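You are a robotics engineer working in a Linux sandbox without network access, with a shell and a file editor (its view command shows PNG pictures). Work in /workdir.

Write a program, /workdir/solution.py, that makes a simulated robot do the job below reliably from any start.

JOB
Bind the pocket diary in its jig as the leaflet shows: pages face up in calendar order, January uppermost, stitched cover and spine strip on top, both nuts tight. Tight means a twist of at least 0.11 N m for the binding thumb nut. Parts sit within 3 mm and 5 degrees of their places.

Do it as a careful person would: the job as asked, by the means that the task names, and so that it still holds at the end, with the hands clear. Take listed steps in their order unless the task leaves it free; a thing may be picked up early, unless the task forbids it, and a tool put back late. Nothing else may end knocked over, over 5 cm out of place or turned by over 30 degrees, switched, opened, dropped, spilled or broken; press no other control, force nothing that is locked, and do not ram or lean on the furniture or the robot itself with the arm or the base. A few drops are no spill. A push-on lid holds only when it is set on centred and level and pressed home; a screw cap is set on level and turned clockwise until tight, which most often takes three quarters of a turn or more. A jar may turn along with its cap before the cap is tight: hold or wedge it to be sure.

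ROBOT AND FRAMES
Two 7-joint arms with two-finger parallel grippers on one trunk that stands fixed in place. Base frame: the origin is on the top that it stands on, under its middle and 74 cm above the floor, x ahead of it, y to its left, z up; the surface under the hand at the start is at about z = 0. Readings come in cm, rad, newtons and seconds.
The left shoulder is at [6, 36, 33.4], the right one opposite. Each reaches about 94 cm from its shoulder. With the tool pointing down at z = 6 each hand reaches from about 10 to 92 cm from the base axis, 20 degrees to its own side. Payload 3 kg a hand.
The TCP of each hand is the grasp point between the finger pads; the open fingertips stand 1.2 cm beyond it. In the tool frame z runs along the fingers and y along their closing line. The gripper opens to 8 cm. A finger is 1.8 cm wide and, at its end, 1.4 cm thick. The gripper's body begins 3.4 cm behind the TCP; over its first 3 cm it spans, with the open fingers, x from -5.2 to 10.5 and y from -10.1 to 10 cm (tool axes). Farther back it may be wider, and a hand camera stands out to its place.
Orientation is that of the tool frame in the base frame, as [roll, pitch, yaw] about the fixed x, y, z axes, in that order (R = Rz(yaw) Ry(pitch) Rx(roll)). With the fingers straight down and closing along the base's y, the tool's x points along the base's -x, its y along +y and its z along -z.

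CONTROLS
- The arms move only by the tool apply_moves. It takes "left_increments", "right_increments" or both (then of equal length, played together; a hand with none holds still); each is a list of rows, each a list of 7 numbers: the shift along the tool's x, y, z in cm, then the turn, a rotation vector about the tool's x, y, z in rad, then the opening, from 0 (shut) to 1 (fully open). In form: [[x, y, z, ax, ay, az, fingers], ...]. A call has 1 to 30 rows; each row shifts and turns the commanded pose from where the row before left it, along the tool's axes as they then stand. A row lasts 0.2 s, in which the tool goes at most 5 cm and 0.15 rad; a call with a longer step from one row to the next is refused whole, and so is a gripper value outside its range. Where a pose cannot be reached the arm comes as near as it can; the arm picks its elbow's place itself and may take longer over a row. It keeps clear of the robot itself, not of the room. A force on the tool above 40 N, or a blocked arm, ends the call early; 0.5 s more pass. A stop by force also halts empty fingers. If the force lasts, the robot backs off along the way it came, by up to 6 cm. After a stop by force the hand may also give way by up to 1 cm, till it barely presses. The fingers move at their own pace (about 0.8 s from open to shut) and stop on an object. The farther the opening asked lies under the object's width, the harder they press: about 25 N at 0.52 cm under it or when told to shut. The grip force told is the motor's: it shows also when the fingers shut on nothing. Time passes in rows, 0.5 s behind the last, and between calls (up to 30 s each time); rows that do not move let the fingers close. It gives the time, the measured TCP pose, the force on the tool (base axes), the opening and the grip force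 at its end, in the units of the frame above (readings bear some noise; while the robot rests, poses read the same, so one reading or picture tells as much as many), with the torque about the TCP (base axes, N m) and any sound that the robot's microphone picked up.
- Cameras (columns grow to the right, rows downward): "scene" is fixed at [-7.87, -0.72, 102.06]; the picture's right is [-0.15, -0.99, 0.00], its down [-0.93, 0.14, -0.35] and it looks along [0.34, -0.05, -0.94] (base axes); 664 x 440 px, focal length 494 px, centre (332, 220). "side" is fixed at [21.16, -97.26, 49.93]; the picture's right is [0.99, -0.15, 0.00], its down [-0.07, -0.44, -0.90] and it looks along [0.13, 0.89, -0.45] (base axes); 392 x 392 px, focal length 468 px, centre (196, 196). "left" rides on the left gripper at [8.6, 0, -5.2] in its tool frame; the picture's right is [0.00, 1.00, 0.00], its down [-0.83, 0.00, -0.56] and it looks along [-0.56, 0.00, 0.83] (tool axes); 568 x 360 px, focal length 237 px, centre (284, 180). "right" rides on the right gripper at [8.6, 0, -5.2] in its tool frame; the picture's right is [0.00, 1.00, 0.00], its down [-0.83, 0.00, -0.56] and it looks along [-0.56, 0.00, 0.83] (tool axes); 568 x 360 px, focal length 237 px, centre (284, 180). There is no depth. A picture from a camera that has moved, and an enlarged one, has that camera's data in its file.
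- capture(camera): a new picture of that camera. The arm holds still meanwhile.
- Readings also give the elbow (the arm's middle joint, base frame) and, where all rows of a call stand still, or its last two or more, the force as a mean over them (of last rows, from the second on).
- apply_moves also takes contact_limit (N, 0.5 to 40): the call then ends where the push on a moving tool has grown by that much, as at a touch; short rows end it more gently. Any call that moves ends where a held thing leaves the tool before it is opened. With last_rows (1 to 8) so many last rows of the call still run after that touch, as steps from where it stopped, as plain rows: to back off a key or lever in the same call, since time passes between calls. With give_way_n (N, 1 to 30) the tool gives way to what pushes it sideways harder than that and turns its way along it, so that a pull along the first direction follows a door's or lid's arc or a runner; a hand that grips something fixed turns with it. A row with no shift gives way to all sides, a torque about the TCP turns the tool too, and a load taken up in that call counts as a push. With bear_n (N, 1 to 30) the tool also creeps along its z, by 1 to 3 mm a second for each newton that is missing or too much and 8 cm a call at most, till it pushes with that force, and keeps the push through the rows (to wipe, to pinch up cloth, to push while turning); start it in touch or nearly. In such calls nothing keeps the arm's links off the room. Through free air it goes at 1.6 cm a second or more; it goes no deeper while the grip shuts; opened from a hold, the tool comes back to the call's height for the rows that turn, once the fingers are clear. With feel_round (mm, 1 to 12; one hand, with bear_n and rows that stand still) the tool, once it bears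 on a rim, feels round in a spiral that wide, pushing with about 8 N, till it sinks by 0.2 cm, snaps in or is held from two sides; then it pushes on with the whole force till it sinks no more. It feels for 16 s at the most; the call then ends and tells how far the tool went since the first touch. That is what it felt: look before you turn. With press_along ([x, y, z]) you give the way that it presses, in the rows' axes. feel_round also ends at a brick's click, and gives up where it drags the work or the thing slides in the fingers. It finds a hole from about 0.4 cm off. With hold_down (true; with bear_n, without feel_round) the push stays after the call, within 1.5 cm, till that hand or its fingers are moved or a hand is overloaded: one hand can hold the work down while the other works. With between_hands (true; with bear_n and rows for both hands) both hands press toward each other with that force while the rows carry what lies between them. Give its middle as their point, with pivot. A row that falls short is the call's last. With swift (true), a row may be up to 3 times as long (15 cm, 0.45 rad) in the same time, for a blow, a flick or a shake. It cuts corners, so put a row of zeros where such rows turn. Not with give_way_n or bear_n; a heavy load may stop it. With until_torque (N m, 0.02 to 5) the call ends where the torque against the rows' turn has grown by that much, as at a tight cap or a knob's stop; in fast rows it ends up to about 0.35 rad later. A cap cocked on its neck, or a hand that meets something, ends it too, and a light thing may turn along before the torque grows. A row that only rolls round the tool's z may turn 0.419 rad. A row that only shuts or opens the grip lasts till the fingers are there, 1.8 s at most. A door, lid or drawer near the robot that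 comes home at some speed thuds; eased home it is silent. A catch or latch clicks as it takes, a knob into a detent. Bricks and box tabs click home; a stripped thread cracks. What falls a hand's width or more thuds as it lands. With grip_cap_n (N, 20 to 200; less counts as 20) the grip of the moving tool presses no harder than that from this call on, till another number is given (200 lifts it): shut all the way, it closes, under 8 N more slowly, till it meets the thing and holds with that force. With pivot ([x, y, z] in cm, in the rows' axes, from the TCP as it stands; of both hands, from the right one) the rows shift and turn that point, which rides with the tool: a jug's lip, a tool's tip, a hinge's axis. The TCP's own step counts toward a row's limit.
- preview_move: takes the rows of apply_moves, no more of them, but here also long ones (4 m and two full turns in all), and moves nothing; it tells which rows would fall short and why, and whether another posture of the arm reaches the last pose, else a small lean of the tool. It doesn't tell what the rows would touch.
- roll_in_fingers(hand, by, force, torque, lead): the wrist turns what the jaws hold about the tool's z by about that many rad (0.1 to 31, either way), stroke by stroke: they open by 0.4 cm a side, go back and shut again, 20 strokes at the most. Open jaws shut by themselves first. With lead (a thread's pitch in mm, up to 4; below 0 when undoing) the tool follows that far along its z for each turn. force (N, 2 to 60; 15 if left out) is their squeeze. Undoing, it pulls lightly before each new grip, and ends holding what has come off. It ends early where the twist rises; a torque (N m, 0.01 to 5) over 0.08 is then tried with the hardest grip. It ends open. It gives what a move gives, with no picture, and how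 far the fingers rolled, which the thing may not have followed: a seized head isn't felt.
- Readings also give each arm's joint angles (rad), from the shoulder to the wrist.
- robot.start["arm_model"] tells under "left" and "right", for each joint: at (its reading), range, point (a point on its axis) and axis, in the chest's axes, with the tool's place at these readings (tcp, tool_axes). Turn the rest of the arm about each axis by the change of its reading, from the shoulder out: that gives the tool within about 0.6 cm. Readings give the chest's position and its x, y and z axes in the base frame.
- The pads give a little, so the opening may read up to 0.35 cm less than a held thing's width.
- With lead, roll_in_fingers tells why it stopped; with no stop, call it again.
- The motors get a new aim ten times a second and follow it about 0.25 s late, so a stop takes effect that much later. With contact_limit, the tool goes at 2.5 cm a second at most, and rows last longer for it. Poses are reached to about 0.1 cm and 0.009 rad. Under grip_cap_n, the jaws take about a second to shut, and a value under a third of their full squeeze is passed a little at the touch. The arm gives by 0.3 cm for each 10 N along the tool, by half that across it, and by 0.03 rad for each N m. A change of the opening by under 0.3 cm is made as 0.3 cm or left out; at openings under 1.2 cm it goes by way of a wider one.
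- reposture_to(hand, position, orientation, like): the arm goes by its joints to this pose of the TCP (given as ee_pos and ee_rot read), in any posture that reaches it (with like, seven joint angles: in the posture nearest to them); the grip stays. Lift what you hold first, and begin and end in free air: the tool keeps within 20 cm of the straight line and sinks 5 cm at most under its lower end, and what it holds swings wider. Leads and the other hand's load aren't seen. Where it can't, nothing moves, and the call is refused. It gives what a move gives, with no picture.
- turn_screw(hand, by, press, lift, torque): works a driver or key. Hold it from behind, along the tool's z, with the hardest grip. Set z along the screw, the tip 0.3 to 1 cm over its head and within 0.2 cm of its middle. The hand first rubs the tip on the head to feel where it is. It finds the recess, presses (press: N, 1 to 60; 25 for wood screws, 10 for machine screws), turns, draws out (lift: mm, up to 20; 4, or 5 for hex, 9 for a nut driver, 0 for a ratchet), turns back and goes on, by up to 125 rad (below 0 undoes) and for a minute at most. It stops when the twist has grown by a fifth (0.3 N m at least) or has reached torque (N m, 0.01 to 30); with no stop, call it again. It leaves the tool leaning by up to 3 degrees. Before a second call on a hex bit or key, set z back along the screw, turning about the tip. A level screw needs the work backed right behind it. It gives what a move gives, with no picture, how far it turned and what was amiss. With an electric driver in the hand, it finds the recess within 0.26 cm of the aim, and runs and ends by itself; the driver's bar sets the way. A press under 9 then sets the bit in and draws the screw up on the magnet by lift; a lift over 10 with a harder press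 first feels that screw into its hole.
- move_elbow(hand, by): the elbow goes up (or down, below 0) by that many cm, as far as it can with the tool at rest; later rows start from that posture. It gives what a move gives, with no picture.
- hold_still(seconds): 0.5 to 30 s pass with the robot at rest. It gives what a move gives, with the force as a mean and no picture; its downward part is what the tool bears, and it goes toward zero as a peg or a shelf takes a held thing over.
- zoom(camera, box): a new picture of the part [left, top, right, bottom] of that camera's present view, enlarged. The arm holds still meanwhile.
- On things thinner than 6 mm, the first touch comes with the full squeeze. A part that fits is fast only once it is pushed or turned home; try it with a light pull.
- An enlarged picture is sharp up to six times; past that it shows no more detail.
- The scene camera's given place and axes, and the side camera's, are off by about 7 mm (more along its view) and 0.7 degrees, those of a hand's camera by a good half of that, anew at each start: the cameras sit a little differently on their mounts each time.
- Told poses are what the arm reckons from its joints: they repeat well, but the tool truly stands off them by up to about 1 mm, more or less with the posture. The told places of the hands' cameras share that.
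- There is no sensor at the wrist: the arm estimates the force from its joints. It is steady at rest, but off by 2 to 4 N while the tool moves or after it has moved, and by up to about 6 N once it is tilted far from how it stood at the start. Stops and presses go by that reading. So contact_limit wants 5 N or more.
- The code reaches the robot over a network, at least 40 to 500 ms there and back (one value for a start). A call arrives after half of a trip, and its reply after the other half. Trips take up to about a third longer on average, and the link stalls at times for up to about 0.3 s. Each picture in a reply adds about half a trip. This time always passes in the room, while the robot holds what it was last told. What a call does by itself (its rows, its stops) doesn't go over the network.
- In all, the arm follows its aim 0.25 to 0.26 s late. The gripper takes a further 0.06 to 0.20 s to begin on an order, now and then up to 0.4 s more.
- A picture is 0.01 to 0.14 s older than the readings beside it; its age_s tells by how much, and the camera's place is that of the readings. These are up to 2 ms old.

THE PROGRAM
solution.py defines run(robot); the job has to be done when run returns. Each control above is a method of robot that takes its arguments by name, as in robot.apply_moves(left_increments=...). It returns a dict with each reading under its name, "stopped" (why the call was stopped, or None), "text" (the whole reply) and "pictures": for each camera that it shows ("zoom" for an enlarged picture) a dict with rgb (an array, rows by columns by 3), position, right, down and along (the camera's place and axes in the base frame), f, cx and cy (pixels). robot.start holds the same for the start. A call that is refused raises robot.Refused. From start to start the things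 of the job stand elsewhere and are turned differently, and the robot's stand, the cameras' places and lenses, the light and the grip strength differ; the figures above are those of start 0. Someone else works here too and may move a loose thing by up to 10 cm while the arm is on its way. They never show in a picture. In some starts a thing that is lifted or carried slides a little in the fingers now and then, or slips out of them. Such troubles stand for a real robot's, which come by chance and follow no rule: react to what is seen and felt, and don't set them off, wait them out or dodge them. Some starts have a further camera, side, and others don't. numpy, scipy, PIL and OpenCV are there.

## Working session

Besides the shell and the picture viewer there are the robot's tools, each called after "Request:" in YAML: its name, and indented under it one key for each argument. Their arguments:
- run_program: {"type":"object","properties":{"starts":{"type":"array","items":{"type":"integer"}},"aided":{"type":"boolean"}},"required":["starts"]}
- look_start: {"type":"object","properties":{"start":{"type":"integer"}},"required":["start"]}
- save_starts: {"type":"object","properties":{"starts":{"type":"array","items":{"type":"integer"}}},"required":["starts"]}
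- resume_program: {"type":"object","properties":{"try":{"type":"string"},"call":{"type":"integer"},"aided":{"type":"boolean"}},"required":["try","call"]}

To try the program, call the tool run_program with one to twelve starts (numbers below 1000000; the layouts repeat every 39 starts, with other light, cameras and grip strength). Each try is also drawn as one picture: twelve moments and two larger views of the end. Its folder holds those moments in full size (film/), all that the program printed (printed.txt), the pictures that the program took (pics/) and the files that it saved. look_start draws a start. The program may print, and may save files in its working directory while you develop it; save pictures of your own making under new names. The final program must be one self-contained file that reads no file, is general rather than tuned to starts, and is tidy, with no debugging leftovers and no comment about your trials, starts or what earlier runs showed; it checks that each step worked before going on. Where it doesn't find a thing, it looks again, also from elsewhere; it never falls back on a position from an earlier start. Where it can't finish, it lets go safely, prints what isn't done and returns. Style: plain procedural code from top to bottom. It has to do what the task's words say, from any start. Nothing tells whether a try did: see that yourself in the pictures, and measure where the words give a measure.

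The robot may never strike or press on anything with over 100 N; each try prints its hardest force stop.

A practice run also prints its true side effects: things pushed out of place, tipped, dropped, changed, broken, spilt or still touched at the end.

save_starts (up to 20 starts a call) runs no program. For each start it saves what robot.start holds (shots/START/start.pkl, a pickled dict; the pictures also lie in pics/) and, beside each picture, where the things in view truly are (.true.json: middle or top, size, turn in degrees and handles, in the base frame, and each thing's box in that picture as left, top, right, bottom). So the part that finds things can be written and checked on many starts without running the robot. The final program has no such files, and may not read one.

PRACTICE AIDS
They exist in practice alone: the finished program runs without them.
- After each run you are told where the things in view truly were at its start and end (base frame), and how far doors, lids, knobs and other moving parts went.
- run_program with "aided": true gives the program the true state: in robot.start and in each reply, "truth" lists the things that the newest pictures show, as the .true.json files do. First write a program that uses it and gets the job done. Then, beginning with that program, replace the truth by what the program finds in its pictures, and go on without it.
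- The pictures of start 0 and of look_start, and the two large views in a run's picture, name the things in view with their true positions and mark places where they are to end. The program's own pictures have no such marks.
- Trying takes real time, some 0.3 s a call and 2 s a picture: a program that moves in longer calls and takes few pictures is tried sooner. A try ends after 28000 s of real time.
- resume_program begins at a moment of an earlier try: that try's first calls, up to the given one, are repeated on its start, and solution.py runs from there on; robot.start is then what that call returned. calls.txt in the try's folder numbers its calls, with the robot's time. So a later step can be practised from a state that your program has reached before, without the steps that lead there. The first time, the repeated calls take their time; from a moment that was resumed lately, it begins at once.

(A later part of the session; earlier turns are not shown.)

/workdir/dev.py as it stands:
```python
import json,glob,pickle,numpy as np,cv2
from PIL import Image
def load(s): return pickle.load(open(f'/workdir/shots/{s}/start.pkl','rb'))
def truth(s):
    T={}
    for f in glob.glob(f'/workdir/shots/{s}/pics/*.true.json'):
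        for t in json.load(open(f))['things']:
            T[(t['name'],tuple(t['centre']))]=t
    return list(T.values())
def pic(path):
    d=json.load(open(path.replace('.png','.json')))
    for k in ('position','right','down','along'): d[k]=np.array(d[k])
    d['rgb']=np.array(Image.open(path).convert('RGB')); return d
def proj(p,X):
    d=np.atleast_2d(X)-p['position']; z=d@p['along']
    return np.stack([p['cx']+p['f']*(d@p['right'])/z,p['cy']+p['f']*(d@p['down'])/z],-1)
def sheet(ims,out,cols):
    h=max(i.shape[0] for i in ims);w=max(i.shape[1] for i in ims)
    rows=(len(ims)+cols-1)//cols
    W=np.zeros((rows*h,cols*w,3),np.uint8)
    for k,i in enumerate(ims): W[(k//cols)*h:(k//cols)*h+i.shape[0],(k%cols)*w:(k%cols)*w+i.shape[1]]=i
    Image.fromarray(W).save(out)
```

```bash
cd /workdir && sed -n 420,900p src/sol.py
```

```text
    return np.vstack([palm, back, camera, lathe([(5, z) for z in range(-28, -11, 4)])])


BODY = body_points()


def gap(points, boxes):
    """The least distance of points from boxes, each given by its middle, half sizes and a rounding."""
    return min(norm((abs(carry(inv(centre), points)) - half).clip(0), axis=1).min() - radius for centre, half, radius in boxes)


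def diary_box():
    return state['jig'], (5.4, 2.9, state['top']), 0


def clearance(pose, opening):
    """How far the hand at this pose stays from the leaflet, the camera mast, the arms' bases, the jig and the diary."""
    jig = state['jig']
    boxes = [(state['leaflet'] @ shift(-2.5, ry=.42), (0, 21, 30), 1),
             (np.eye(4), (0, 0, 6), 5), (shift(-2.5, 0, 12), (9, 2, 1), 1), (shift(2, ry=-.18), (0, 0, 60), 2.5),
             *[(shift(*base), (0, 0, 40), 7.5) for base in BASES.values()],
             *[(jig @ shift(end), (1.8, 3.6, WALL_TOP), 0) for end in (-4.8, 4.8)],
             *[(jig @ shift(*post), (0, 0, POST_TIP - .3), .3) for post in POSTS]]
    nuts = [(jig @ shift(*post), (0, 0, STACK_TOP + .4), .9) for post in POSTS if state['top'] > STACK_TOP - .1]
    return min(gap(carry(pose, finger_points(opening)), boxes), gap(carry(pose, BODY), [*boxes, *nuts, diary_box()]))


def clutter(points):
    """How much of the boards, the strip rest and the jig lies under these points, from 0 to 1."""
    return sample(state['clutter'], ((points[None, :, :2] - GRID[0, 0]) / CELL)[..., ::-1])[0]


def has_room(hand, pose, opening):
    body = carry(pose, BODY)
    wrist = norm(carry(pose, [0, 0, -20])[:2] - BASES[hand])
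    return 26 < wrist < 81 and clearance(pose, opening) > .4 and np.all(body[:, 2] > .4 + 2 * (clutter(body) > .3))


def survey():
    """Look at the whole table with both arms out of the way."""
    park()
    view = state['survey'] = look('scene')
    state['mat'].setdefault('scene', mat_colour(view['rgb']))
    rgb, seen = from_above(view, .6)
    wooden = np.maximum(likeness(view, rgb, 'board'), likeness(view, rgb, 'jig')) * seen > .4
    wooden = cv2.morphologyEx(wooden.astype(np.float32), cv2.MORPH_OPEN, np.ones((3, 3)))
    state['clutter'] = cv2.GaussianBlur(wooden, (0, 0), .5 / CELL)
    return view


def calibrate(hand):
    """Look at the jig with the wrist turned several ways, to learn how the camera sits and where the jig is."""
    use(hand)
    views = []
    for yaw, height in [(0, 16), (-.9, 10), (0, 10), (.9, 13), (1.8, 10)]:
        pose = in_lane(*state['jig'][:2, 3], height, -SIDE[hand] * yaw)
        if reachable(pose) and travel(pose):
            views.append(look())
    if len(views) < 3:
        raise Trouble(f'the {hand} hand does not reach the jig')
    state['mat'][hand] = mat_colour(np.vstack([view['rgb'] for view in views]))
    guess, _ = refine(views, 'jig', state['jig'], (2, 2, 0, 0, 0, .05), (40, 20, 10))
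    x, share = fit(views, 'jig', lambda x, view: inv(view['told'] @ shift(*x[:6])) @ guess @ shift(*x[6:8], rz=x[8]),
                   (.4, .4, .4, .01, .01, .01, .5, .5, .02), (20, 10, 5, 3, 3))
    if share < .4:
        raise Trouble(f'the {hand} camera does not see the jig clearly')
    state['mount'][hand] = shift(*x[:6])
    state['jig'] = guess @ shift(*x[6:8], rz=x[8])


def set_up():
    for state['hand'] in SIDE:
        park()
    view = survey()
    jig = state['jig'] = spot(view, 'jig', 0)
    if jig is None:
        raise Trouble('the jig was not found')
    for hand in ('right', 'left'):
        calibrate(hand)
    state['mount']['scene'] = inv(view['told']) @ shift(*(state['jig'] - jig)[:3, 3]) @ view['told']
    state['leaflet'] = spot(view, 'leaflet', 0, (60, 0), 40)
    if state['leaflet'] is None:
        raise Trouble('the leaflet was not found')


def table_views():
    """Pictures of the table: the last survey, new ones, then what the hands' cameras see from several places."""
    yield state['survey']
    for _ in range(2):
        yield survey()
    for hand in ('right', 'left'):
        for y, yaw in [(55, 0), (55, 2.6), (20, 2.6), (20, 0), (-5, 0), (-5, 2.6)]:
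            use(hand)
            pose = in_lane(30, SIDE[hand] * y, 26, -SIDE[hand] * yaw)
            if reachable(pose) and travel(pose):
                yield look()


# ---------------------------------------------------------------- picking up and setting down

def open_width(name):
    return SIZES[name][1] + 1.7


def grip_on(name, yaw, tilt, offset):
    """The tool's pose in a thing's frame; the fingertips reach a little under a flat part and stay above a nut's base."""
    tips = 1.2 * np.cos(tilt) + .9 * abs(np.sin(tilt))
    height = tips + .2 if name == 'nut' else tips - .45 - .4 * abs(np.sin(tilt))
    return shift(offset, 0, height, rz=yaw) @ shift(.4 * np.sin(tilt), ry=tilt) @ DOWN


def goal_of(name, jig):
    """Where a part is to end, given where the jig is seen."""
    below = ORDER[:ORDER.index(name)]
    return jig @ state['seat'] @ shift(0, POSTS[0, 1] * (name == 'spine strip'), BED + sum(SIZES[n][2] for n in below))


def way_in(pose):
    return [pose @ shift(z=-back) for back in (7.5 / np.cos(lean(pose)), 3, 0)]


def grip_cost(name, pose, hand, yaw, tilt, offset):
    """Upright, central grips are best; the diary should not hide the thing, nor a board lie under the fingers."""
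    at = pose @ grip_on(name, yaw, tilt, offset)
    sight = np.linspace(carry(at, [8.6, 0, -6]), pose[:3, 3], 15)
    cost = (2 * abs(tilt) + .3 * abs(offset) + .15 * abs(stance(hand, at)[3]) + (gap(sight, [diary_box()]) < 1)
            + .1 * max(norm(at[:2, 3] - BASES[hand]) - 70, 0))
    if name == 'nut':
        cost += (tilt != 0) + 4 * clutter(carry(at, finger_points(open_width(name)))).mean()
    return cost


def choose_grip(name, pose, failed):
    """Take up the hand with the best grip that has room, reaches the thing and can take it on from there."""
    yaws, offsets = (np.radians(range(0, 360, 15)), [0]) if name == 'nut' else ([0, np.pi], [0, -1.5, 1.5])
    costs = {choice: grip_cost(name, pose, *choice) + failed.count(choice)
             for choice in product(SIDE, yaws, np.radians([0, 15, 28, 40, 48, -12, -20]), offsets)}
    while costs:
        choice = min(costs, key=lambda choice: costs[choice] + .5 * (choice[0] != state['hand']))
        del costs[choice]
        hand, grip = choice[0], grip_on(name, *choice[1:])
        way = way_in(pose @ grip)
        if not all(has_room(hand, at, open_width(name)) for at in way):
            continue
        onward = route(hand, way[0], way[0])[:1]
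        if name != 'nut':
            goal = goal_of(name, state['jig'])
            onward = route(hand, way[0], level(goal, LANE_HEIGHT - 1) @ grip) + [goal @ grip]
            if not has_room(hand, level(goal, POST_TIP - 1) @ grip, SIZES[name][1]):
                continue
        use(hand)
        if reachable(*way, way[0], *onward):
            return choice, grip
    raise Trouble(f'no hand reaches the {name}')


def holding(name):
    return state['opening'] == 0 and abs(width() - SIZES[name][1] + .05) < .3


def close_on(name, at):
    """Go down to a grip, or nearly, if the fingertips meet what the thing lies on, and shut the fingers."""
    if not move(at @ shift(z=-1), at, step=.3, contact_limit=6):
        raise_by(.1)
        if apart(tool(), at) > .9:
            return False
    fingers(0)
    return holding(name)


def pick(name, pose):
    """Look closely at a thing and lift it, noting its pose in the tool's frame. Gives where it lay, or None."""
    failed = []
    for _ in range(5):
        choice, grip = choose_grip(name, pose, failed)
        state['opening'] = open_width(name)
        if not travel(way_in(pose @ grip)[0]):
            failed.append(choice)
            continue
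        views = [look()]
        planned, guess = pose, spot(views[0], name, pose[2, 3], pose[:2, 3], 14)
        if guess is not None and np.cos(heading(guess) - heading(pose)) < 0:
            guess = guess @ shift(rz=np.pi)
        pose = None if guess is None else locate(views, name, guess)
        if pose is None:
            return None
        if apart(pose, planned) > 2 or np.cos(heading(pose) - heading(planned)) < .95:
            continue
        move(way_in(pose @ grip)[1], contact_limit=8)
        views.append(look())
        planned, pose = pose, locate(views, name, pose)
        if pose is None:
            pose = planned
        elif close_on(name, pose @ grip):
            lay, _ = refine([look()], name, pose, (.3, .3, 0, 0, 0, .05))
            state['load'], state['held'] = name, inv(tool()) @ lay
            raise_by(1)
            move(way_in(pose @ grip)[0])
            if holding(name):
                return lay
        failed.append(choice)
        fingers(open_width(name))
        move(way_in(pose @ grip)[0])
    return None


def fetch(name):
    """Find a thing and pick it up. Gives where it lay."""
    for view in table_views():
        hide(view, block(30, 44, 0) + [15, 0, 0], state['leaflet'] @ shift(-2, ry=-1.1))
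        for post in POSTS:
            hide(view, block(2.5, 2.5, POST_TIP + 1, STACK_TOP if name == 'nut' else POST_TIP), state['jig'] @ shift(*post))
        pose = spot(view, name, LIES_AT[name])
        if pose is not None:
            hide(view, block(*np.add(SIZES[name], .5)), pose)
            lay = pick(name, pose)
            if lay is not None:
                return lay
    raise Trouble(f'the {name} was not found or could not be picked up')


def set_down():
    """Lay the held thing on a free spot of the mat where an upright hand can take it again; gives that place."""
    hand, name, held = state['hand'], state['load'], state['held']
    rgb, seen = from_above(state['survey'], 0)
    free = cv2.medianBlur((likeness(state['survey'], rgb, 'mat') * seen > .3).astype(np.uint8), 5)
    room = cv2.distanceTransform(free, cv2.DIST_L2, 5)[::8, ::8] * CELL
    places = GRID[::8, ::8][(room > max(SIZES[name][0] / 2 + 1.5, 4)) & (abs(GRID[::8, ::8, 0] - 32) < 15)]
    for place in sorted(places, key=lambda p: norm(p - tool()[:2, 3])):
        pose = shift(*place, rz=heading(tool() @ held))
        at = pose @ inv(held)
        above = shift(z=7.5) @ at
        if all(has_room(hand, p, open_width(name)) for p in (at, pose @ grip_on(name, 0, 0, 0))) and reachable(above, at) \
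                and travel(above) and move(shift(z=2.5) @ at):
            move(shift(z=-.3) @ at, step=.3, contact_limit=5)
            raise_by(.05)
            fingers(open_width(name))
            move(above)
            return pose
    raise Trouble(f'there is no free place for the {name}')


# ---------------------------------------------------------------- stacking

def see_jig(view):
    jig, share = refine([view], 'jig', state['jig'], (.15, .15, .1, 0, 0, .003), (10, 5, 3))
    return jig if share > .4 else state['jig']


def see_held(view, name):
    """Take the held part's pose in the tool's frame from a picture. Tells whether it is still there."""
    for reaches in [(10, 5, 3), (60, 40, 20, 10, 5, 3)]:
        pose, share = refine([view], name, view['tool'] @ state['held'], (1, .1, .5, .02, .2, .01), reaches)
        if share > .6 and holding(name):
            state['held'] = inv(view['tool']) @ pose
            return True
    return False


def line_up(name, rim, nudge):
    """Bring the held part over its place step by step, judging part and jig from the same picture each time."""
    for step, above in enumerate([1.2, .7, .4, .4, .4, .4, .4]):
        view = look()
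        if not see_held(view, name):
            return False
        part = view['tool'] @ state['held']
        hide(view, block(*np.add(SIZES[name], .2), -.1), part)
        target = level(goal_of(name, see_jig(view)), rim + above) @ shift(*nudge)
        if step > 2 and norm((carry(part, POSTS) - carry(target, POSTS))[:, :2], axis=1).max() < .06:
            break
        move(target @ inv(state['held']), step=.5)
    return True


def thread(name):
    """Lower the held part onto the posts, or the back cover into the jig, and let go once it is in."""
    rim = WALL_TOP if name == 'back cover' else POST_TIP
    goal = goal_of(name, state['jig'])
    if not travel(level(goal, LANE_HEIGHT - 1) @ inv(state['held'])):
        return
    for nudge in [(0, 0), (0, 0), (0, .1), (0, -.1), (.1, 0), (-.1, 0)]:
        if not line_up(name, rim, nudge):
            return
        start, held = tool(), state['held']
        tips = carry(start, finger_points(width()))[:, 2].min()
        drop = ((start @ held)[2, 3] - BED + .1) if name == 'back cover' else tips - goal[2, 3] - .15
        while drop > 0 and clearance(shift(z=-drop) @ start, width()) < .25:
            drop -= .1
        move(shift(z=-drop) @ start, step=.25, contact_limit=7)
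        seen = see_held(look(), name)
        now = tool() @ state['held']
        if seen and carry(now, POSTS)[:, 2].max() < rim - .5 and lean(now) < .1 and apart(held, state['held']) < .4:
            break
        move(shift(z=1.5) @ start, step=1)
    else:
        raise_by(LANE_HEIGHT - tool()[2, 3])
        return
    fingers(SIZES[name][1] + 1.2)
    raise_by(LANE_HEIGHT - tool()[2, 3])


def is_seated(name):
    """Look whether a part lies in its place, and if so note anew where the posts stand."""
    over = frame([*state['jig'][:2, 3], LANE_HEIGHT], tool()[:3, :3])
    if apart(over, tool()) > 4:
        travel(over)
    view = look()
    jig = see_jig(view)
    goal = goal_of(name, jig)
    pose, share = refine([view], name, goal, (.15, .15, .3, .03, .03, .02), (10, 5, 3))
    if share < .5 or apart(pose, goal) > .3 or lean(pose) > .05:
        return False
    state['top'] = (goal - jig)[2, 3] + SIZES[name][2]
    posts, share = refine([view], 'posts', jig @ state['seat'], (.05, .05, 0, 0, 0, .005), (5, 3))
    if share > .4:
        state['seat'] = inv(jig) @ posts
    return True


def stack(name):
    for _ in range(6):
        fetch(name)
        thread(name)
        if holding(name):
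            set_down()
        elif is_seated(name):
            return
    raise Trouble(f'the {name} did not go into its place')


# ---------------------------------------------------------------- nuts

def over_post(post, height, turn):
    """The upright tool over a post, turned by this much from the middle of the wrist's range."""
    return shift(*post[:2, 3], height, rz=middle_yaw(state['hand'], post) + turn) @ DOWN


def fetch_nut():
    """Pick up a nut, and take it again from the mat until the upright hand holds it straight."""
    lay = fetch('nut')
    for _ in range(5):
        held = state['held']
        if lean(held) < .05 and abs(lay[2, 3]) < .01 and abs(held[0, 3]) < .2 and abs(held[2, 3] - 1.4) < .2:
            return
        lay = pick('nut', set_down())
        if lay is None:
            lay = fetch('nut')
    raise Trouble('a nut could not be gripped straight')


def start_nut(post):
    """Set the held nut on a post's tip. Gives the post's pose, or None if the nut is no longer held as it was."""
    held = state['held']
    if not travel(over_post(post, POST_TIP + 2.9, STROKE / 2)):
        return None
    for step, above in enumerate([1.2, 1, .8, .8, .8, .8]):
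        view = look(zoom_on=carry(tool(), [0, 0, 1.8]))
        seen, share = refine([view], 'nut', view['tool'] @ held, (.3, .3, 0, 0, 0, 0))
        if not holding('nut') or share < .25 or apart(seen, view['tool'] @ held) > .2:
            return None
        hide(view, block(1.9, 1.9, 1.3, -.05), seen)
        post, _ = refine([view], 'post', post, (.15, .15, 0, 0, 0, 0), (10, 5, 3))
        if step > 1 and norm((seen - post)[:2, 3]) < .05:
            break
        move(shift(*(post - seen)[:2, 3], POST_TIP + above - seen[2, 3]) @ tool(), step=.5)
    raise_by(-1.6, step=.15, contact_limit=5)
    return post


def roll(angle, pace, **options):
    """Turn the tool about its own axis, clockwise from above. Gives the twist that it then exerts."""
    count = int(abs(angle) / pace) + 1
    reply = call('apply_moves', **{f"{state['hand']}_increments": [[0, 0, 0, 0, 0, angle / count, state['opening'] / 8]] * count},
                 **options)
    return reply[f"{state['hand']}_wrist_torque"][2]


def screw_down(post):
    """Turn the nut that sits on a post, stroke by stroke, until it resists."""
    for stroke in range(13):
        twist = roll(STROKE, .4, until_torque=.2)
        fingers(3)
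        roll(-(STROKE / 2 - stance(state['hand'], tool())[3] + middle_yaw(state['hand'], post)), .4)
        move(over_post(post, STACK_TOP + 1.42, STROKE / 2), step=.5)
        fingers(0)
    fingers(3)
    raise_by(LANE_HEIGHT - tool()[2, 3])


def nut_is_down(post):
    goal = post @ shift(z=STACK_TOP)
    pose, share = refine([look(zoom_on=goal[:3, 3])], 'nut', goal, (.03, .03, .5, 0, 0, 0))
    return share > .3 and apart(pose, goal) < .25


def fasten(index):
    for _ in range(5):
        fetch_nut()
        post = start_nut(level(state['jig'] @ state['seat'] @ shift(*POSTS[index]), 0))
        if post is not None:
            screw_down(post)
            if nut_is_down(post):
                return post
        elif holding('nut'):
            set_down()
    raise Trouble('a nut did not go onto its post')


# ---------------------------------------------------------------- the job

def run(robot):
    state.update(robot=robot, reading=robot.start, hand=None, opening=8, mat={}, seat=np.eye(4), top=BED,
                 mount=dict.fromkeys(['scene', *SIDE], np.eye(4)))
    try:
        set_up()
        for name in ORDER:
            stack(name)
        survey()
        posts = [fasten(index) for index in range(2)]
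        park()
    except (Trouble, robot.Refused) as trouble:
        print(f'Not finished: {trouble}.')
```

```bash
cd /workdir && cat src/debug.py mk.sh rv.py t9.py; ls; ls exp
```

```text
# ================= debugging wrapper (development only)
import time as _time, pickle as _pickle, traceback as _tb, inspect as _inspect
from PIL import Image as _Image
np.set_printoptions(precision=2, suppress=True, linewidth=200)
_D = dict(n=0, truth=[], t0=_time.time(), depth=0)
def _p(*a):
    print(f"{state['reading']['clock']:.0f}s c{_D.get('calls',0)}", ' ' * _D['depth'], *a, flush=True)
def _s(v):
    if isinstance(v, np.ndarray) and v.shape == (4, 4):
        w = v @ DOWN if v[2, 2] < 0 else v
        return f"[{v[0,3]:.2f} {v[1,3]:.2f} {v[2,3]:.2f} y{np.degrees(heading(w)):.1f} l{np.degrees(lean(v)):.1f}]"
    if isinstance(v, dict): return f"v{v.get('n')}"
    if isinstance(v, (tuple, list)): return '(' + ','.join(_s(x) for x in v) + ')'
    if isinstance(v, (float, np.floating)): return f'{v:.2f}'
    return str(v)
def _truth(name, pose):
    key = {'spine strip': 'spine strip', 'nut': 'thumb nut', 'front cover': 'front cover'}.get(name, name)
    T = [t for t in _D['truth'] if key in t['name']]
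    if not T or pose is None: return ''
    t = min(T, key=lambda t: norm(np.array(t['centre'][:2]) - pose[:2, 3]))
    return f"T{t['centre'][:2]} z{t['foot_top_z'][0]} y{t['yaw']+90:.0f} l{t['tilt']}"
class _Robot:
    def __init__(self, r): self.r = r; self.start = r.start; self.Refused = r.Refused
    def __getattr__(self, k):
        def f(**a):
            _D['calls'] = _D.get('calls', 0) + 1
            t = _time.time()
            out = getattr(self.r, k)(**a)
            _D[k] = _D.get(k, 0) + 1; _D['t_'+k] = _D.get('t_'+k, 0.) + _time.time() - t
            if out.get('truth') is not None and k in ('capture', 'zoom'): _D['truth'] = out['truth']
            extra = [l for l in out['text'].split('\n') if l and not l.startswith(('stopped', 'left_', 'right_', 'chest', 'clock')) and 'joints allow' not in l and 'stops so far' not in l]
            if k in ('apply_moves', 'roll_in_fingers', 'reposture_to') and (out['stopped'] or extra):
                h = state['hand']; _p('   !', k, str(out['stopped'] or '').replace('the force on the tool changed by as much as was asked','touch')[:50], ' | '.join(extra)[:200], out[h + '_ee_pos'], 'F', out[h + '_force'], 'w', out[h + '_width'], 'q', out[h + '_joint angles'] if 'reach' in out['text'] or k != 'apply_moves' else '')
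            if k == 'preview_move' and 'every row is in reach' not in out['text'] and VERBOSE > 1: _p('   preview', out['text'][:200].replace('\n', ' '))
            return out
        return f
VERBOSE = 1
def _wrap(name, before=False):
    f = globals()[name]
    def g(*a, **k):
        if before: _p(name, *[_s(x) for x in a])
        _D['depth'] += before
        try: out = f(*a, **k)
        finally: _D['depth'] -= before
        tr = ''
        if name in ('refine', 'spot', 'locate'): tr = _truth(a[1], out[0] if name == 'refine' else out)
        if name == 'refine' and not np.any(a[3]): _p(' share', _s(out[1]))
        elif name == 'refine': _p(' refine', _s(a[0]), a[1][:6], _s(out), 'd', (inv(a[2]) @ out[0])[:3, 3], tr)
        elif name == 'spot': _p(' spot', _s(a[0]), a[1][:6], _s(out), tr)
        elif name == 'choose_grip': _p(' grip', out[0][0], np.degrees(out[0][1:3]), out[0][3], 'previews', _D.get('preview_move'))
        elif name == 'fingers': _p(' fingers', a[0], '->', width(), _s(tool()), 'q', np.array(state['reading'][state['hand'] + '_joint angles']))
        elif name == 'calibrate': _p(' mount', state['mount'][a[0]][:3, 3], np.degrees(Rotation.from_matrix(state['mount'][a[0]][:3, :3]).as_rotvec()), _s(state['jig']), state['mat'][a[0]])
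        elif name == 'fit':
            if len(a[3]) == 9: _p(' calib share', _s(out[1]), len(a[0]))
        elif name == 'roll': _p(' roll', a[0], f'{out:.3f}', _s(tool()), state['reading'][state['hand'] + '_force'], width())
        else: _p('=', name, _s(out))
        return out
    globals()[name] = g
for _n in ('refine', 'spot', 'choose_grip', 'fingers', 'calibrate', 'fit', 'is_seated', 'close_on', 'roll'):
    _wrap(_n)
for _n in ('stack', 'pick', 'thread', 'set_down', 'fasten', 'start_nut', 'screw_down', 'survey', 'fetch'):
    _wrap(_n, True)
_look = look
def look(*a, **k):
    v = _look(*a, **k); _D['n'] += 1; v['n'] = _D['n']
    d = {k: (x.astype(np.uint8) if k in ('rgb', 'clear') else x) for k, x in v.items()}
    d['jpg'] = cv2.imencode('.jpg', d.pop('rgb'), [1, 97, cv2.IMWRITE_JPEG_SAMPLING_FACTOR, cv2.IMWRITE_JPEG_SAMPLING_FACTOR_444])[1]; d['clear'] = cv2.imencode('.png', d['clear'])[1]
    d['truth'] = _D['truth']; _D.setdefault('views', {})[v['n']] = d
    return v
_run = run
def run(robot):
    try:
        _run(_Robot(robot))
    except Exception:
        print(_tb.format_exc())
    _pickle.dump((_D.get('views'), {k: state.get(k) for k in ('mat', 'mount', 'jig', 'leaflet', 'seat', 'top')}), open('x_views.pkl', 'wb'))
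    print('real', round(_time.time() - _D['t0']), {k: round(v) for k, v in _D.items() if isinstance(v, (int, float))}, 'cpu', round(_time.process_time()))
#!/bin/sh
cat src/sol.py src/debug.py $1 > solution.py; python3 -c "import ast;ast.parse(open('solution.py').read())"
import pickle,sys,glob
exec(open('src/sol.py').read())
from dev import sheet,Image
np.set_printoptions(precision=3,suppress=True,linewidth=200)
def load_run(n,start=None):
    d=sorted(glob.glob(f'runs/{n:03d}_start{"*" if start is None else start}'))[0]
    V,S=pickle.load(open(d+'/x_views.pkl','rb')); state.update(S)
    class L(dict):
        def __missing__(s,k):
            v=dict(V[k]); v['rgb']=cv2.imdecode(v.pop('jpg'),1).astype(np.float32); v['clear']=cv2.imdecode(v['clear'],0).astype(np.float32); s[k]=v; return v
    l=L(); l.n=max(V); return l
def draw(v,name=None,pose=None,reach=3,k=2):
    im=cv2.resize((v['rgb']*(.8+.2*v['clear'][...,None])).astype(np.uint8),None,fx=k,fy=k,interpolation=cv2.INTER_CUBIC)
    cv2.putText(im,str(v['n']),(5,22),0,.8,(255,255,0),2)
    if name is None: return im
    T=inv(camera_of(v))@pose
    for s,c in model_of(name):
        for u in outline(v,s,T)[1]: cv2.circle(im,tuple(np.round((u+.5)*k-.5).astype(int).tolist()),1,(0,255,255),-1)
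        P,at,n,w=find_edges(v,s,c,T,reach)
        for u,ww in zip(at,w):
            if ww>.3: cv2.circle(im,tuple(np.round((u+.5)*k-.5).astype(int).tolist()),1,(255,0,0),-1)
    return im
def P(x,y,z,yaw=0): return shift(x,y,z,rz=np.radians(yaw))
if __name__=='__main__':
    V=load_run(int(sys.argv[1]),None if sys.argv[2]=='-' else sys.argv[2]); ids=[int(a) for a in sys.argv[3:]]
    sheet([draw(V[i],k=1) for i in ids],'view/a.png',min(3,len(ids)))
from rv import *
def prep(run,s,n):
    V=load_run(run,s); v=V[n]; state['survey']=v; state['hand']=None
    rgb, seen = from_above(v, .6)
    wooden = np.maximum(likeness(v, rgb, 'board'), likeness(v, rgb, 'jig')) * seen > .4
    wooden = cv2.morphologyEx(wooden.astype(np.float32), cv2.MORPH_OPEN, np.ones((3, 3)))
    state['clutter'] = cv2.GaussianBlur(wooden, (0, 0), .5 / CELL); return V
if __name__=='__main__':
  for s,n,p in ((1,123,P(42.25,-15.75,0)),(23,119,P(30.75,-4.75,0)),(6,96,P(17,-34,0))):
    prep(21,s,n); print(s,state['leaflet'][:3,3],np.degrees(heading(state['leaflet'])))
    R=[]
    for t in (0,15,28,40,48,-12,-20):
        for y in range(0,360,15):
            at=p@grip_on('nut',np.radians(y),np.radians(t),0)
            c=min(clearance(a,3.44) for a in way_in(at)); b=carry(at,BODY)
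            R.append((round(c,2),t,y,round((b[:,2]-2*(clutter(b)>.3)).min(),1)))
    print(sorted(R)[::-1][:6])
CL0.npy
CR0.npy
dev.py
edit1.py
exp
g1.py
g2.py
g3.py
g4.py
g5.py
grid.py
layouts.json
mL0.npy
mk.sh
mont.py
pics
runs
rv.py
shots
solution.py
src
start0
stats1.py
t0.py
t1.py
t10.py
t2.py
t3.py
t4.py
t5.py
t6.py
t7.py
t8.py
t9.py
vdev.py
view
e2.py
e3.py
e4.py
e5.py
e5a.py
e6.py
e6a.py
e7.py
e8.py
e9.py
kin.py
lib.py
t1.py
t2.py
t3.py
```

```bash
cd /workdir && cat dev.py | head -60; python3 - <<'E'
import json,numpy as np
L=json.load(open('layouts.json'))
print(type(L), len(L))
k=list(L.keys())[0] if isinstance(L,dict) else 0
print(json.dumps(L[k])[:1500])
E
cat exp/t1.py; cat exp/t2.py
```

```text
import json,glob,pickle,numpy as np,cv2
from PIL import Image
def load(s): return pickle.load(open(f'/workdir/shots/{s}/start.pkl','rb'))
def truth(s):
    T={}
    for f in glob.glob(f'/workdir/shots/{s}/pics/*.true.json'):
        for t in json.load(open(f))['things']:
            T[(t['name'],tuple(t['centre']))]=t
    return list(T.values())
def pic(path):
    d=json.load(open(path.replace('.png','.json')))
    for k in ('position','right','down','along'): d[k]=np.array(d[k])
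    d['rgb']=np.array(Image.open(path).convert('RGB')); return d
def proj(p,X):
    d=np.atleast_2d(X)-p['position']; z=d@p['along']
    return np.stack([p['cx']+p['f']*(d@p['right'])/z,p['cy']+p['f']*(d@p['down'])/z],-1)
def sheet(ims,out,cols):
    h=max(i.shape[0] for i in ims);w=max(i.shape[1] for i in ims)
    rows=(len(ims)+cols-1)//cols
    W=np.zeros((rows*h,cols*w,3),np.uint8)
    for k,i in enumerate(ims): W[(k//cols)*h:(k//cols)*h+i.shape[0],(k%cols)*w:(k%cols)*w+i.shape[1]]=i
    Image.fromarray(W).save(out)
<class 'dict'> 39
{"jig": [[31.9, -4.5], 0], "things": [["back cover", [37.4, 14.1, 4.1], -80.0], ["purple page block", [22.3, -26.4, 2.2], -89.0], ["orange page block", [22.2, 20.5, 2.2], -80.0], ["blue page block", [35.9, -17.2, 2.2], -89.0], ["yellow page block", [23.9, 11.6, 2.2], -80.0], ["green page block", [36.1, -26.2, 2.2], -89.0], ["pink page block", [35.8, 23.0, 2.2], -80.0], ["stitched front cover", [22.1, -17.4, 2.2], -89.0], ["spine strip", [37.3, -37.5, 1.8], -97.0], ["binding thumb nut", [47.4, -21.9, 0.6], -172.0], ["binding thumb nut", [38.3, -49.5, 0.6], -27.0]]}

def run(robot):
    state.update(robot=robot, reading=robot.start, hand='right', opening=0, mat={}, seat=np.eye(4), top=6, mount=dict.fromkeys(['scene', *SIDE], np.eye(4)))
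    post = shift(28.42, 16.95)
    def nut():
        r = robot.capture(camera='right')
        return [(t['yaw'], t['centre'][2]) for t in r['truth'] if 'nut' in t['name'] and t['centre'][0] < 31]
    def txt(): return [l for l in state['reading']['text'].split('\n') if l and not l.startswith(('left_', 'right_', 'chest', 'clock', 'stops'))]
    def rr(a, pace):
        n = int(abs(a) / pace) + 1
        r = call('apply_moves', right_increments=[[0, 0, 0, 0, 0, a / n, state['opening'] / 8]] * n)
        return r['right_wrist_torque'][2]
    def regrip(turn):
        fingers(3); rr(-(turn - stance('right', tool())[3] + middle_yaw('right', post)), .4); move(over_post(post, 7.42, turn), step=.5); fingers(0)
    print('grip', robot.start['right_gripper_force'], nut())
    for k in range(2):
        for i in range(8):
            t = rr(.55, .14); print(k, i, round(np.degrees(heading(tool() @ DOWN))), t, nut(), txt())
        regrip(2.2 if k == 0 else 0)
        print('regrip', nut())
    for tq in (.11, .12, .13, .14, .15):
        fingers(3); move(over_post(post, 7.42, 0), step=.5); move(over_post(post, 7.42, 0), step=.5)
        r = call('roll_in_fingers', hand='right', by=1, torque=tq, lead=.8); print(tq, r['right_ee_pos'], nut(), txt())
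    print(r['text'])

def run(robot):
    state.update(robot=robot, reading=robot.start, hand='right', opening=0, mat={}, seat=np.eye(4), top=6, mount=dict.fromkeys(['scene', *SIDE], np.eye(4)))
    post = shift(28.42, 16.95)
    def nut():
        r = robot.capture(camera='right')
        return [(t['yaw'], t['centre'][2]) for t in r['truth'] if 'nut' in t['name'] and t['centre'][0] < 31]
    def txt(): return [l for l in state['reading']['text'].split('\n') if l and not l.startswith(('left_', 'right_', 'chest', 'clock', 'stops'))]
    def rr(a, pace):
        n = int(abs(a) / pace) + 1
        r = call('apply_moves', right_increments=[[0, 0, 0, 0, 0, a / n, state['opening'] / 8]] * n)
        return r['right_wrist_torque'][2]
    def regrip(turn):
        fingers(3); rr(-(turn - stance('right', tool())[3] + middle_yaw('right', post)), .4); move(over_post(post, 7.42, turn), step=.5); fingers(0)
    rr(4.4, .3); print(nut())
    for o, z in ((0, 7.42), (3, 7.42)):
        for tq in ((.1, .14, .18, .22, .26, .32) if o == 0 else (.03, .06, .1)):
            fingers(3); rr(-(.8 - stance('right', tool())[3] + middle_yaw('right', post)), .4); move(over_post(post, z, .8), step=.5); fingers(o)
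            rr(.1, .05); out = []
            for k in range(5):
                call('hold_still', seconds=2)
                y0 = stance('right', tool())[3]
                r = call('apply_moves', right_increments=[[0, 0, 0, 0, 0, .04, o / 8]] * 6, until_torque=tq)
                out.append((int(bool(r['stopped'])), round(y0 - stance('right', tool())[3], 2)))
            print(o, tq, [(a, float(b)) for a, b in out])
    print(nut()); fingers(3)
```

View /workdir/start0/pics/000_scene.png

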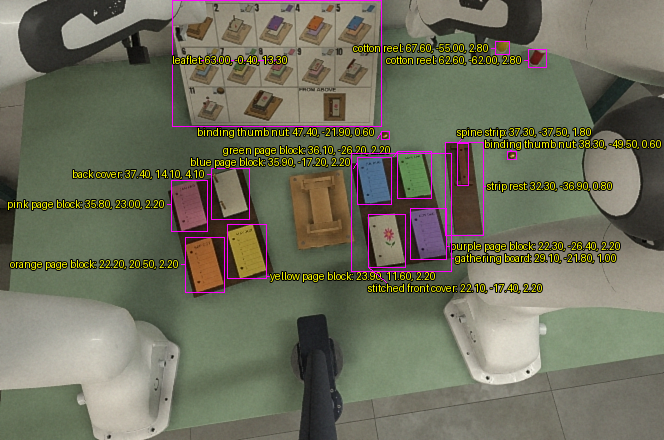

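```bash
cd /workdir && python3 - <<'E'
import json,numpy as np
L=json.load(open('layouts.json'))
for k in sorted(L,key=int):
    l=L[k]; j=np.array(l['jig'][0]); out=[]
    for n,c,y in l['things']:
        c=np.array(c); r=min(np.hypot(*(c[:2]-[6,36])),np.hypot(*(c[:2]-[6,-36])))
        if 'nut' in n: out.append(f"N({c[0]:.0f},{c[1]:.0f},{c[2]:.1f}) r{r:.0f} dj{np.hypot(*(c[:2]-j)):.0f}")
        elif r<19: out.append(f"{n.split()[0]}({c[0]:.0f},{c[1]:.0f}) r{r:.1f} y{y:.0f}")
    print(k,j,'|'.join(out))
E
```

```text
0 [31.9 -4.5] purple(22,-26) r18.9 y-89|N(47,-22,0.6) r44 dj23|N(38,-50,0.6) r35 dj45
1 [ 30.6 -14.4] purple(22,-39) r16.3 y-88|stitched(22,-30) r17.0 y-88|N(43,-16,0.6) r42 dj12|N(21,-21,0.6) r21 dj12
2 [29.2 -3.9] N(6,-13,0.6) r23 dj25|N(22,-37,0.6) r16 dj34
3 [32.1 15.4] N(16,20,0.6) r19 dj17|N(20,-25,0.6) r18 dj42
4 [31.5  5.5] orange(19,25) r16.5 y-73|N(19,4,0.6) r35 dj12|N(9,-23,0.6) r13 dj36
5 [30.9  5.1] orange(20,26) r17.4 y-89|N(29,-35,0.6) r23 dj40|N(13,-2,0.6) r34 dj20
6 [30.1  0. ] purple(18,-23) r18.0 y-91|N(17,-34,0.6) r11 dj36|N(45,1,0.6) r53 dj15
7 [31.   4.9] N(28,-36,1.2) r22 dj41|N(18,-9,0.6) r30 dj19
8 [31.   5.2] orange(23,29) r18.8 y-76|N(29,-37,0.6) r23 dj43|N(24,-34,0.6) r18 dj39
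9 [31.9  5. ] N(37,-35,0.6) r31 dj40|N(15,-4,0.6) r33 dj19
10 [31.9 -2.9] N(22,-36,0.6) r16 dj34|N(13,-2,0.6) r35 dj19
11 [32.5  5. ] N(22,-27,0.6) r18 dj34|N(45,0,0.6) r53 dj13
12 [31.1  3.5] N(37,-37,0.6) r31 dj41|N(17,-25,0.6) r15 dj32
13 [31.9 -4.5] orange(13,19) r18.7 y-92|N(5,-20,0.6) r16 dj31|N(19,-2,0.6) r36 dj13
14 [28.4  0.9] orange(10,22) r14.3 y-83|N(9,-20,0.6) r17 dj29|N(11,-24,0.6) r13 dj30
15 [31.1  5.4] orange(23,28) r18.4 y-83|N(40,-35,0.6) r34 dj42|N(20,2,0.6) r37 dj11
16 [32.2 10.1] N(41,-5,0.6) r47 dj18|N(27,-30,0.6) r22 dj41
17 [31.  -1.3] orange(12,20) r17.4 y-82|N(13,-2,0.6) r34 dj18|N(34,-45,0.6) r30 dj44
18 [31.9 10.6] orange(22,31) r17.3 y-88|N(16,14,0.6) r24 dj16|N(20,-28,0.6) r16 dj41
19 [30.4  5.1] orange(23,31) r17.9 y-95|N(27,-25,0.9) r23 dj30|N(48,-24,0.6) r43 dj34
20 [31.2  4.6] N(47,-33,0.6) r41 dj41|N(6,-23,0.6) r13 dj37
21 [32.1 -4.2] N(30,-49,0.6) r27 dj44|N(29,-43,0.9) r24 dj39
22 [30.6 -5.9] purple(21,-27) r17.6 y-88|N(38,-44,0.6) r33 dj39|N(21,-50,0.6) r21 dj46
23 [26.6  0.7] orange(21,24) r18.7 y-78|N(28,-40,0.6) r23 dj41|N(2,-21,0.6) r15 dj33
24 [31.6  0.1] N(13,-18,0.6) r19 dj26|N(37,-43,0.6) r31 dj43
25 [31.1  6.2] N(16,-3,0.6) r35 dj17|N(9,-21,0.6) r16 dj35
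26 [31.6 -4.2] purple(22,-26) r18.4 y-95|N(43,-50,0.6) r40 dj47|N(42,-42,0.6) r37 dj39
27 [31.6 16. ] N(48,12,0.6) r49 dj17|N(7,-15,0.6) r21 dj40
28 [ 32.6 -25.4] stitched(24,-36) r18.3 y-97|N(14,-53,0.6) r19 dj33|N(50,-36,0.6) r44 dj20
29 [ 32.2 -25.5] stitched(24,-40) r18.1 y-87|N(26,-61,1.2) r32 dj36|N(10,-56,0.6) r20 dj37
30 [31.6 -6.1] N(8,-2,0.6) r34 dj24|N(51,-24,0.6) r46 dj26
31 [31.9 -5.6] N(11,-24,0.6) r13 dj28|N(28,-34,0.6) r22 dj29
32 [32.4 10.6] N(52,-19,0.6) r49 dj36|N(28,-30,0.6) r23 dj40
33 [ 31.4 -26.8] N(12,-54,0.6) r19 dj34|N(36,-68,0.6) r44 dj41
34 [32.2  4.5] orange(21,26) r18.1 y-67|N(26,-32,0.9) r21 dj36|N(38,-34,0.8) r32 dj39
35 [30.5 -4.6] purple(23,-29) r18.4 y-89|N(33,-48,0.6) r30 dj44|N(37,-43,1.2) r32 dj39
36 [31.5  5.4] N(48,-19,0.6) r46 dj30|N(28,-34,0.9) r22 dj39
37 [30.2  3.8] N(10,0,0.6) r36 dj20|N(39,-37,0.6) r33 dj42
38 [26.   0.7] N(43,-12,0.6) r44 dj21|N(42,-5,0.6) r48 dj17
```

```bash
cd /workdir && cp src/sol.py src/sol_v2.py && cat edit1.py | head -20 && python3 - <<'E'
from dev import *
for s in (0,39):
    print(s,[(t['name'][:6],t['centre']) for t in truth(s) if 'nut' in t['name'] or 'purple' in t['name']])
E
grep -n "nut" runs/021_start3/printed.txt | tail -5; ls runs/021_start3
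```

```text
import re
s=open('src/sol.py').read()
def rep(a,b,n=1):
    global s
    assert s.count(a)>=1,a
    s=s.replace(a,b) if n==0 else s.replace(a,b,n)
def cut(a,b,new):
    global s
    i=s.index(a); j=s.index(b,i) if b else len(s)
    s=s[:i]+new+s[j:]
rep("NUT_PITCH = .08\n","LANE_HEIGHT = 10.5\n")
cut("    if name == 'post':","    if name == 'back cover':\n        return [(block(10.3","""    if name in ('post', 'posts'):
        profile = [(.25, state['top']), (.25, POST_TIP - .25), (.18, POST_TIP - .07), (.01, POST_TIP)]
        return [(lathe(profile, x, y), 'nut') for x, y, _ in (POSTS if name == 'posts' else [(0, 0, 0)])]
""")
rep("""    if share < .45:
        return None
""","""    if refine(views[-1:], name, pose, np.zeros(6), (3,))[1] < .35:
        return None
""")
0 [('purple', [22.3, -26.4, 2.2]), ('bindin', [47.4, -21.9, 0.6]), ('bindin', [38.3, -49.5, 0.6])]
39 [('purple', [22.3, -26.4, 2.2]), ('bindin', [47.4, -21.9, 0.6]), ('bindin', [38.3, -49.5, 0.6])]
471:642s c409     refine (v125) nut ([28.44 16.70 7.83 y-106.8 l0.1],0.54) d [ 0.05  0.09 -0.  ] T[28.4, 16.9] z7.8 y-40 l0
473:644s c411     refine (v126) nut ([28.25 17.01 7.62 y-106.8 l0.1],0.36) d [-0.12 -0.07 -0.  ] T[28.3, 17.0] z7.6 y-40 l0
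475:645s c413     refine (v127) nut ([28.41 16.93 7.50 y-106.8 l0.1],0.44) d [-0.08 -0.11 -0.  ] T[28.5, 16.9] z7.5 y-40 l0
478:648s c414   = start_nut [28.44 16.95 -0.00 y-0.6 l0.0]
537:774s c482    refine (v128) nut ([28.44 16.95 6.11 y-0.6 l0.0],0.59) d [-0.   -0.    0.11] T[28.3, 16.9] z6.0 y25 l0
calls.txt
film
film.png
pics
printed.txt
solution.py
x_views.pkl
```

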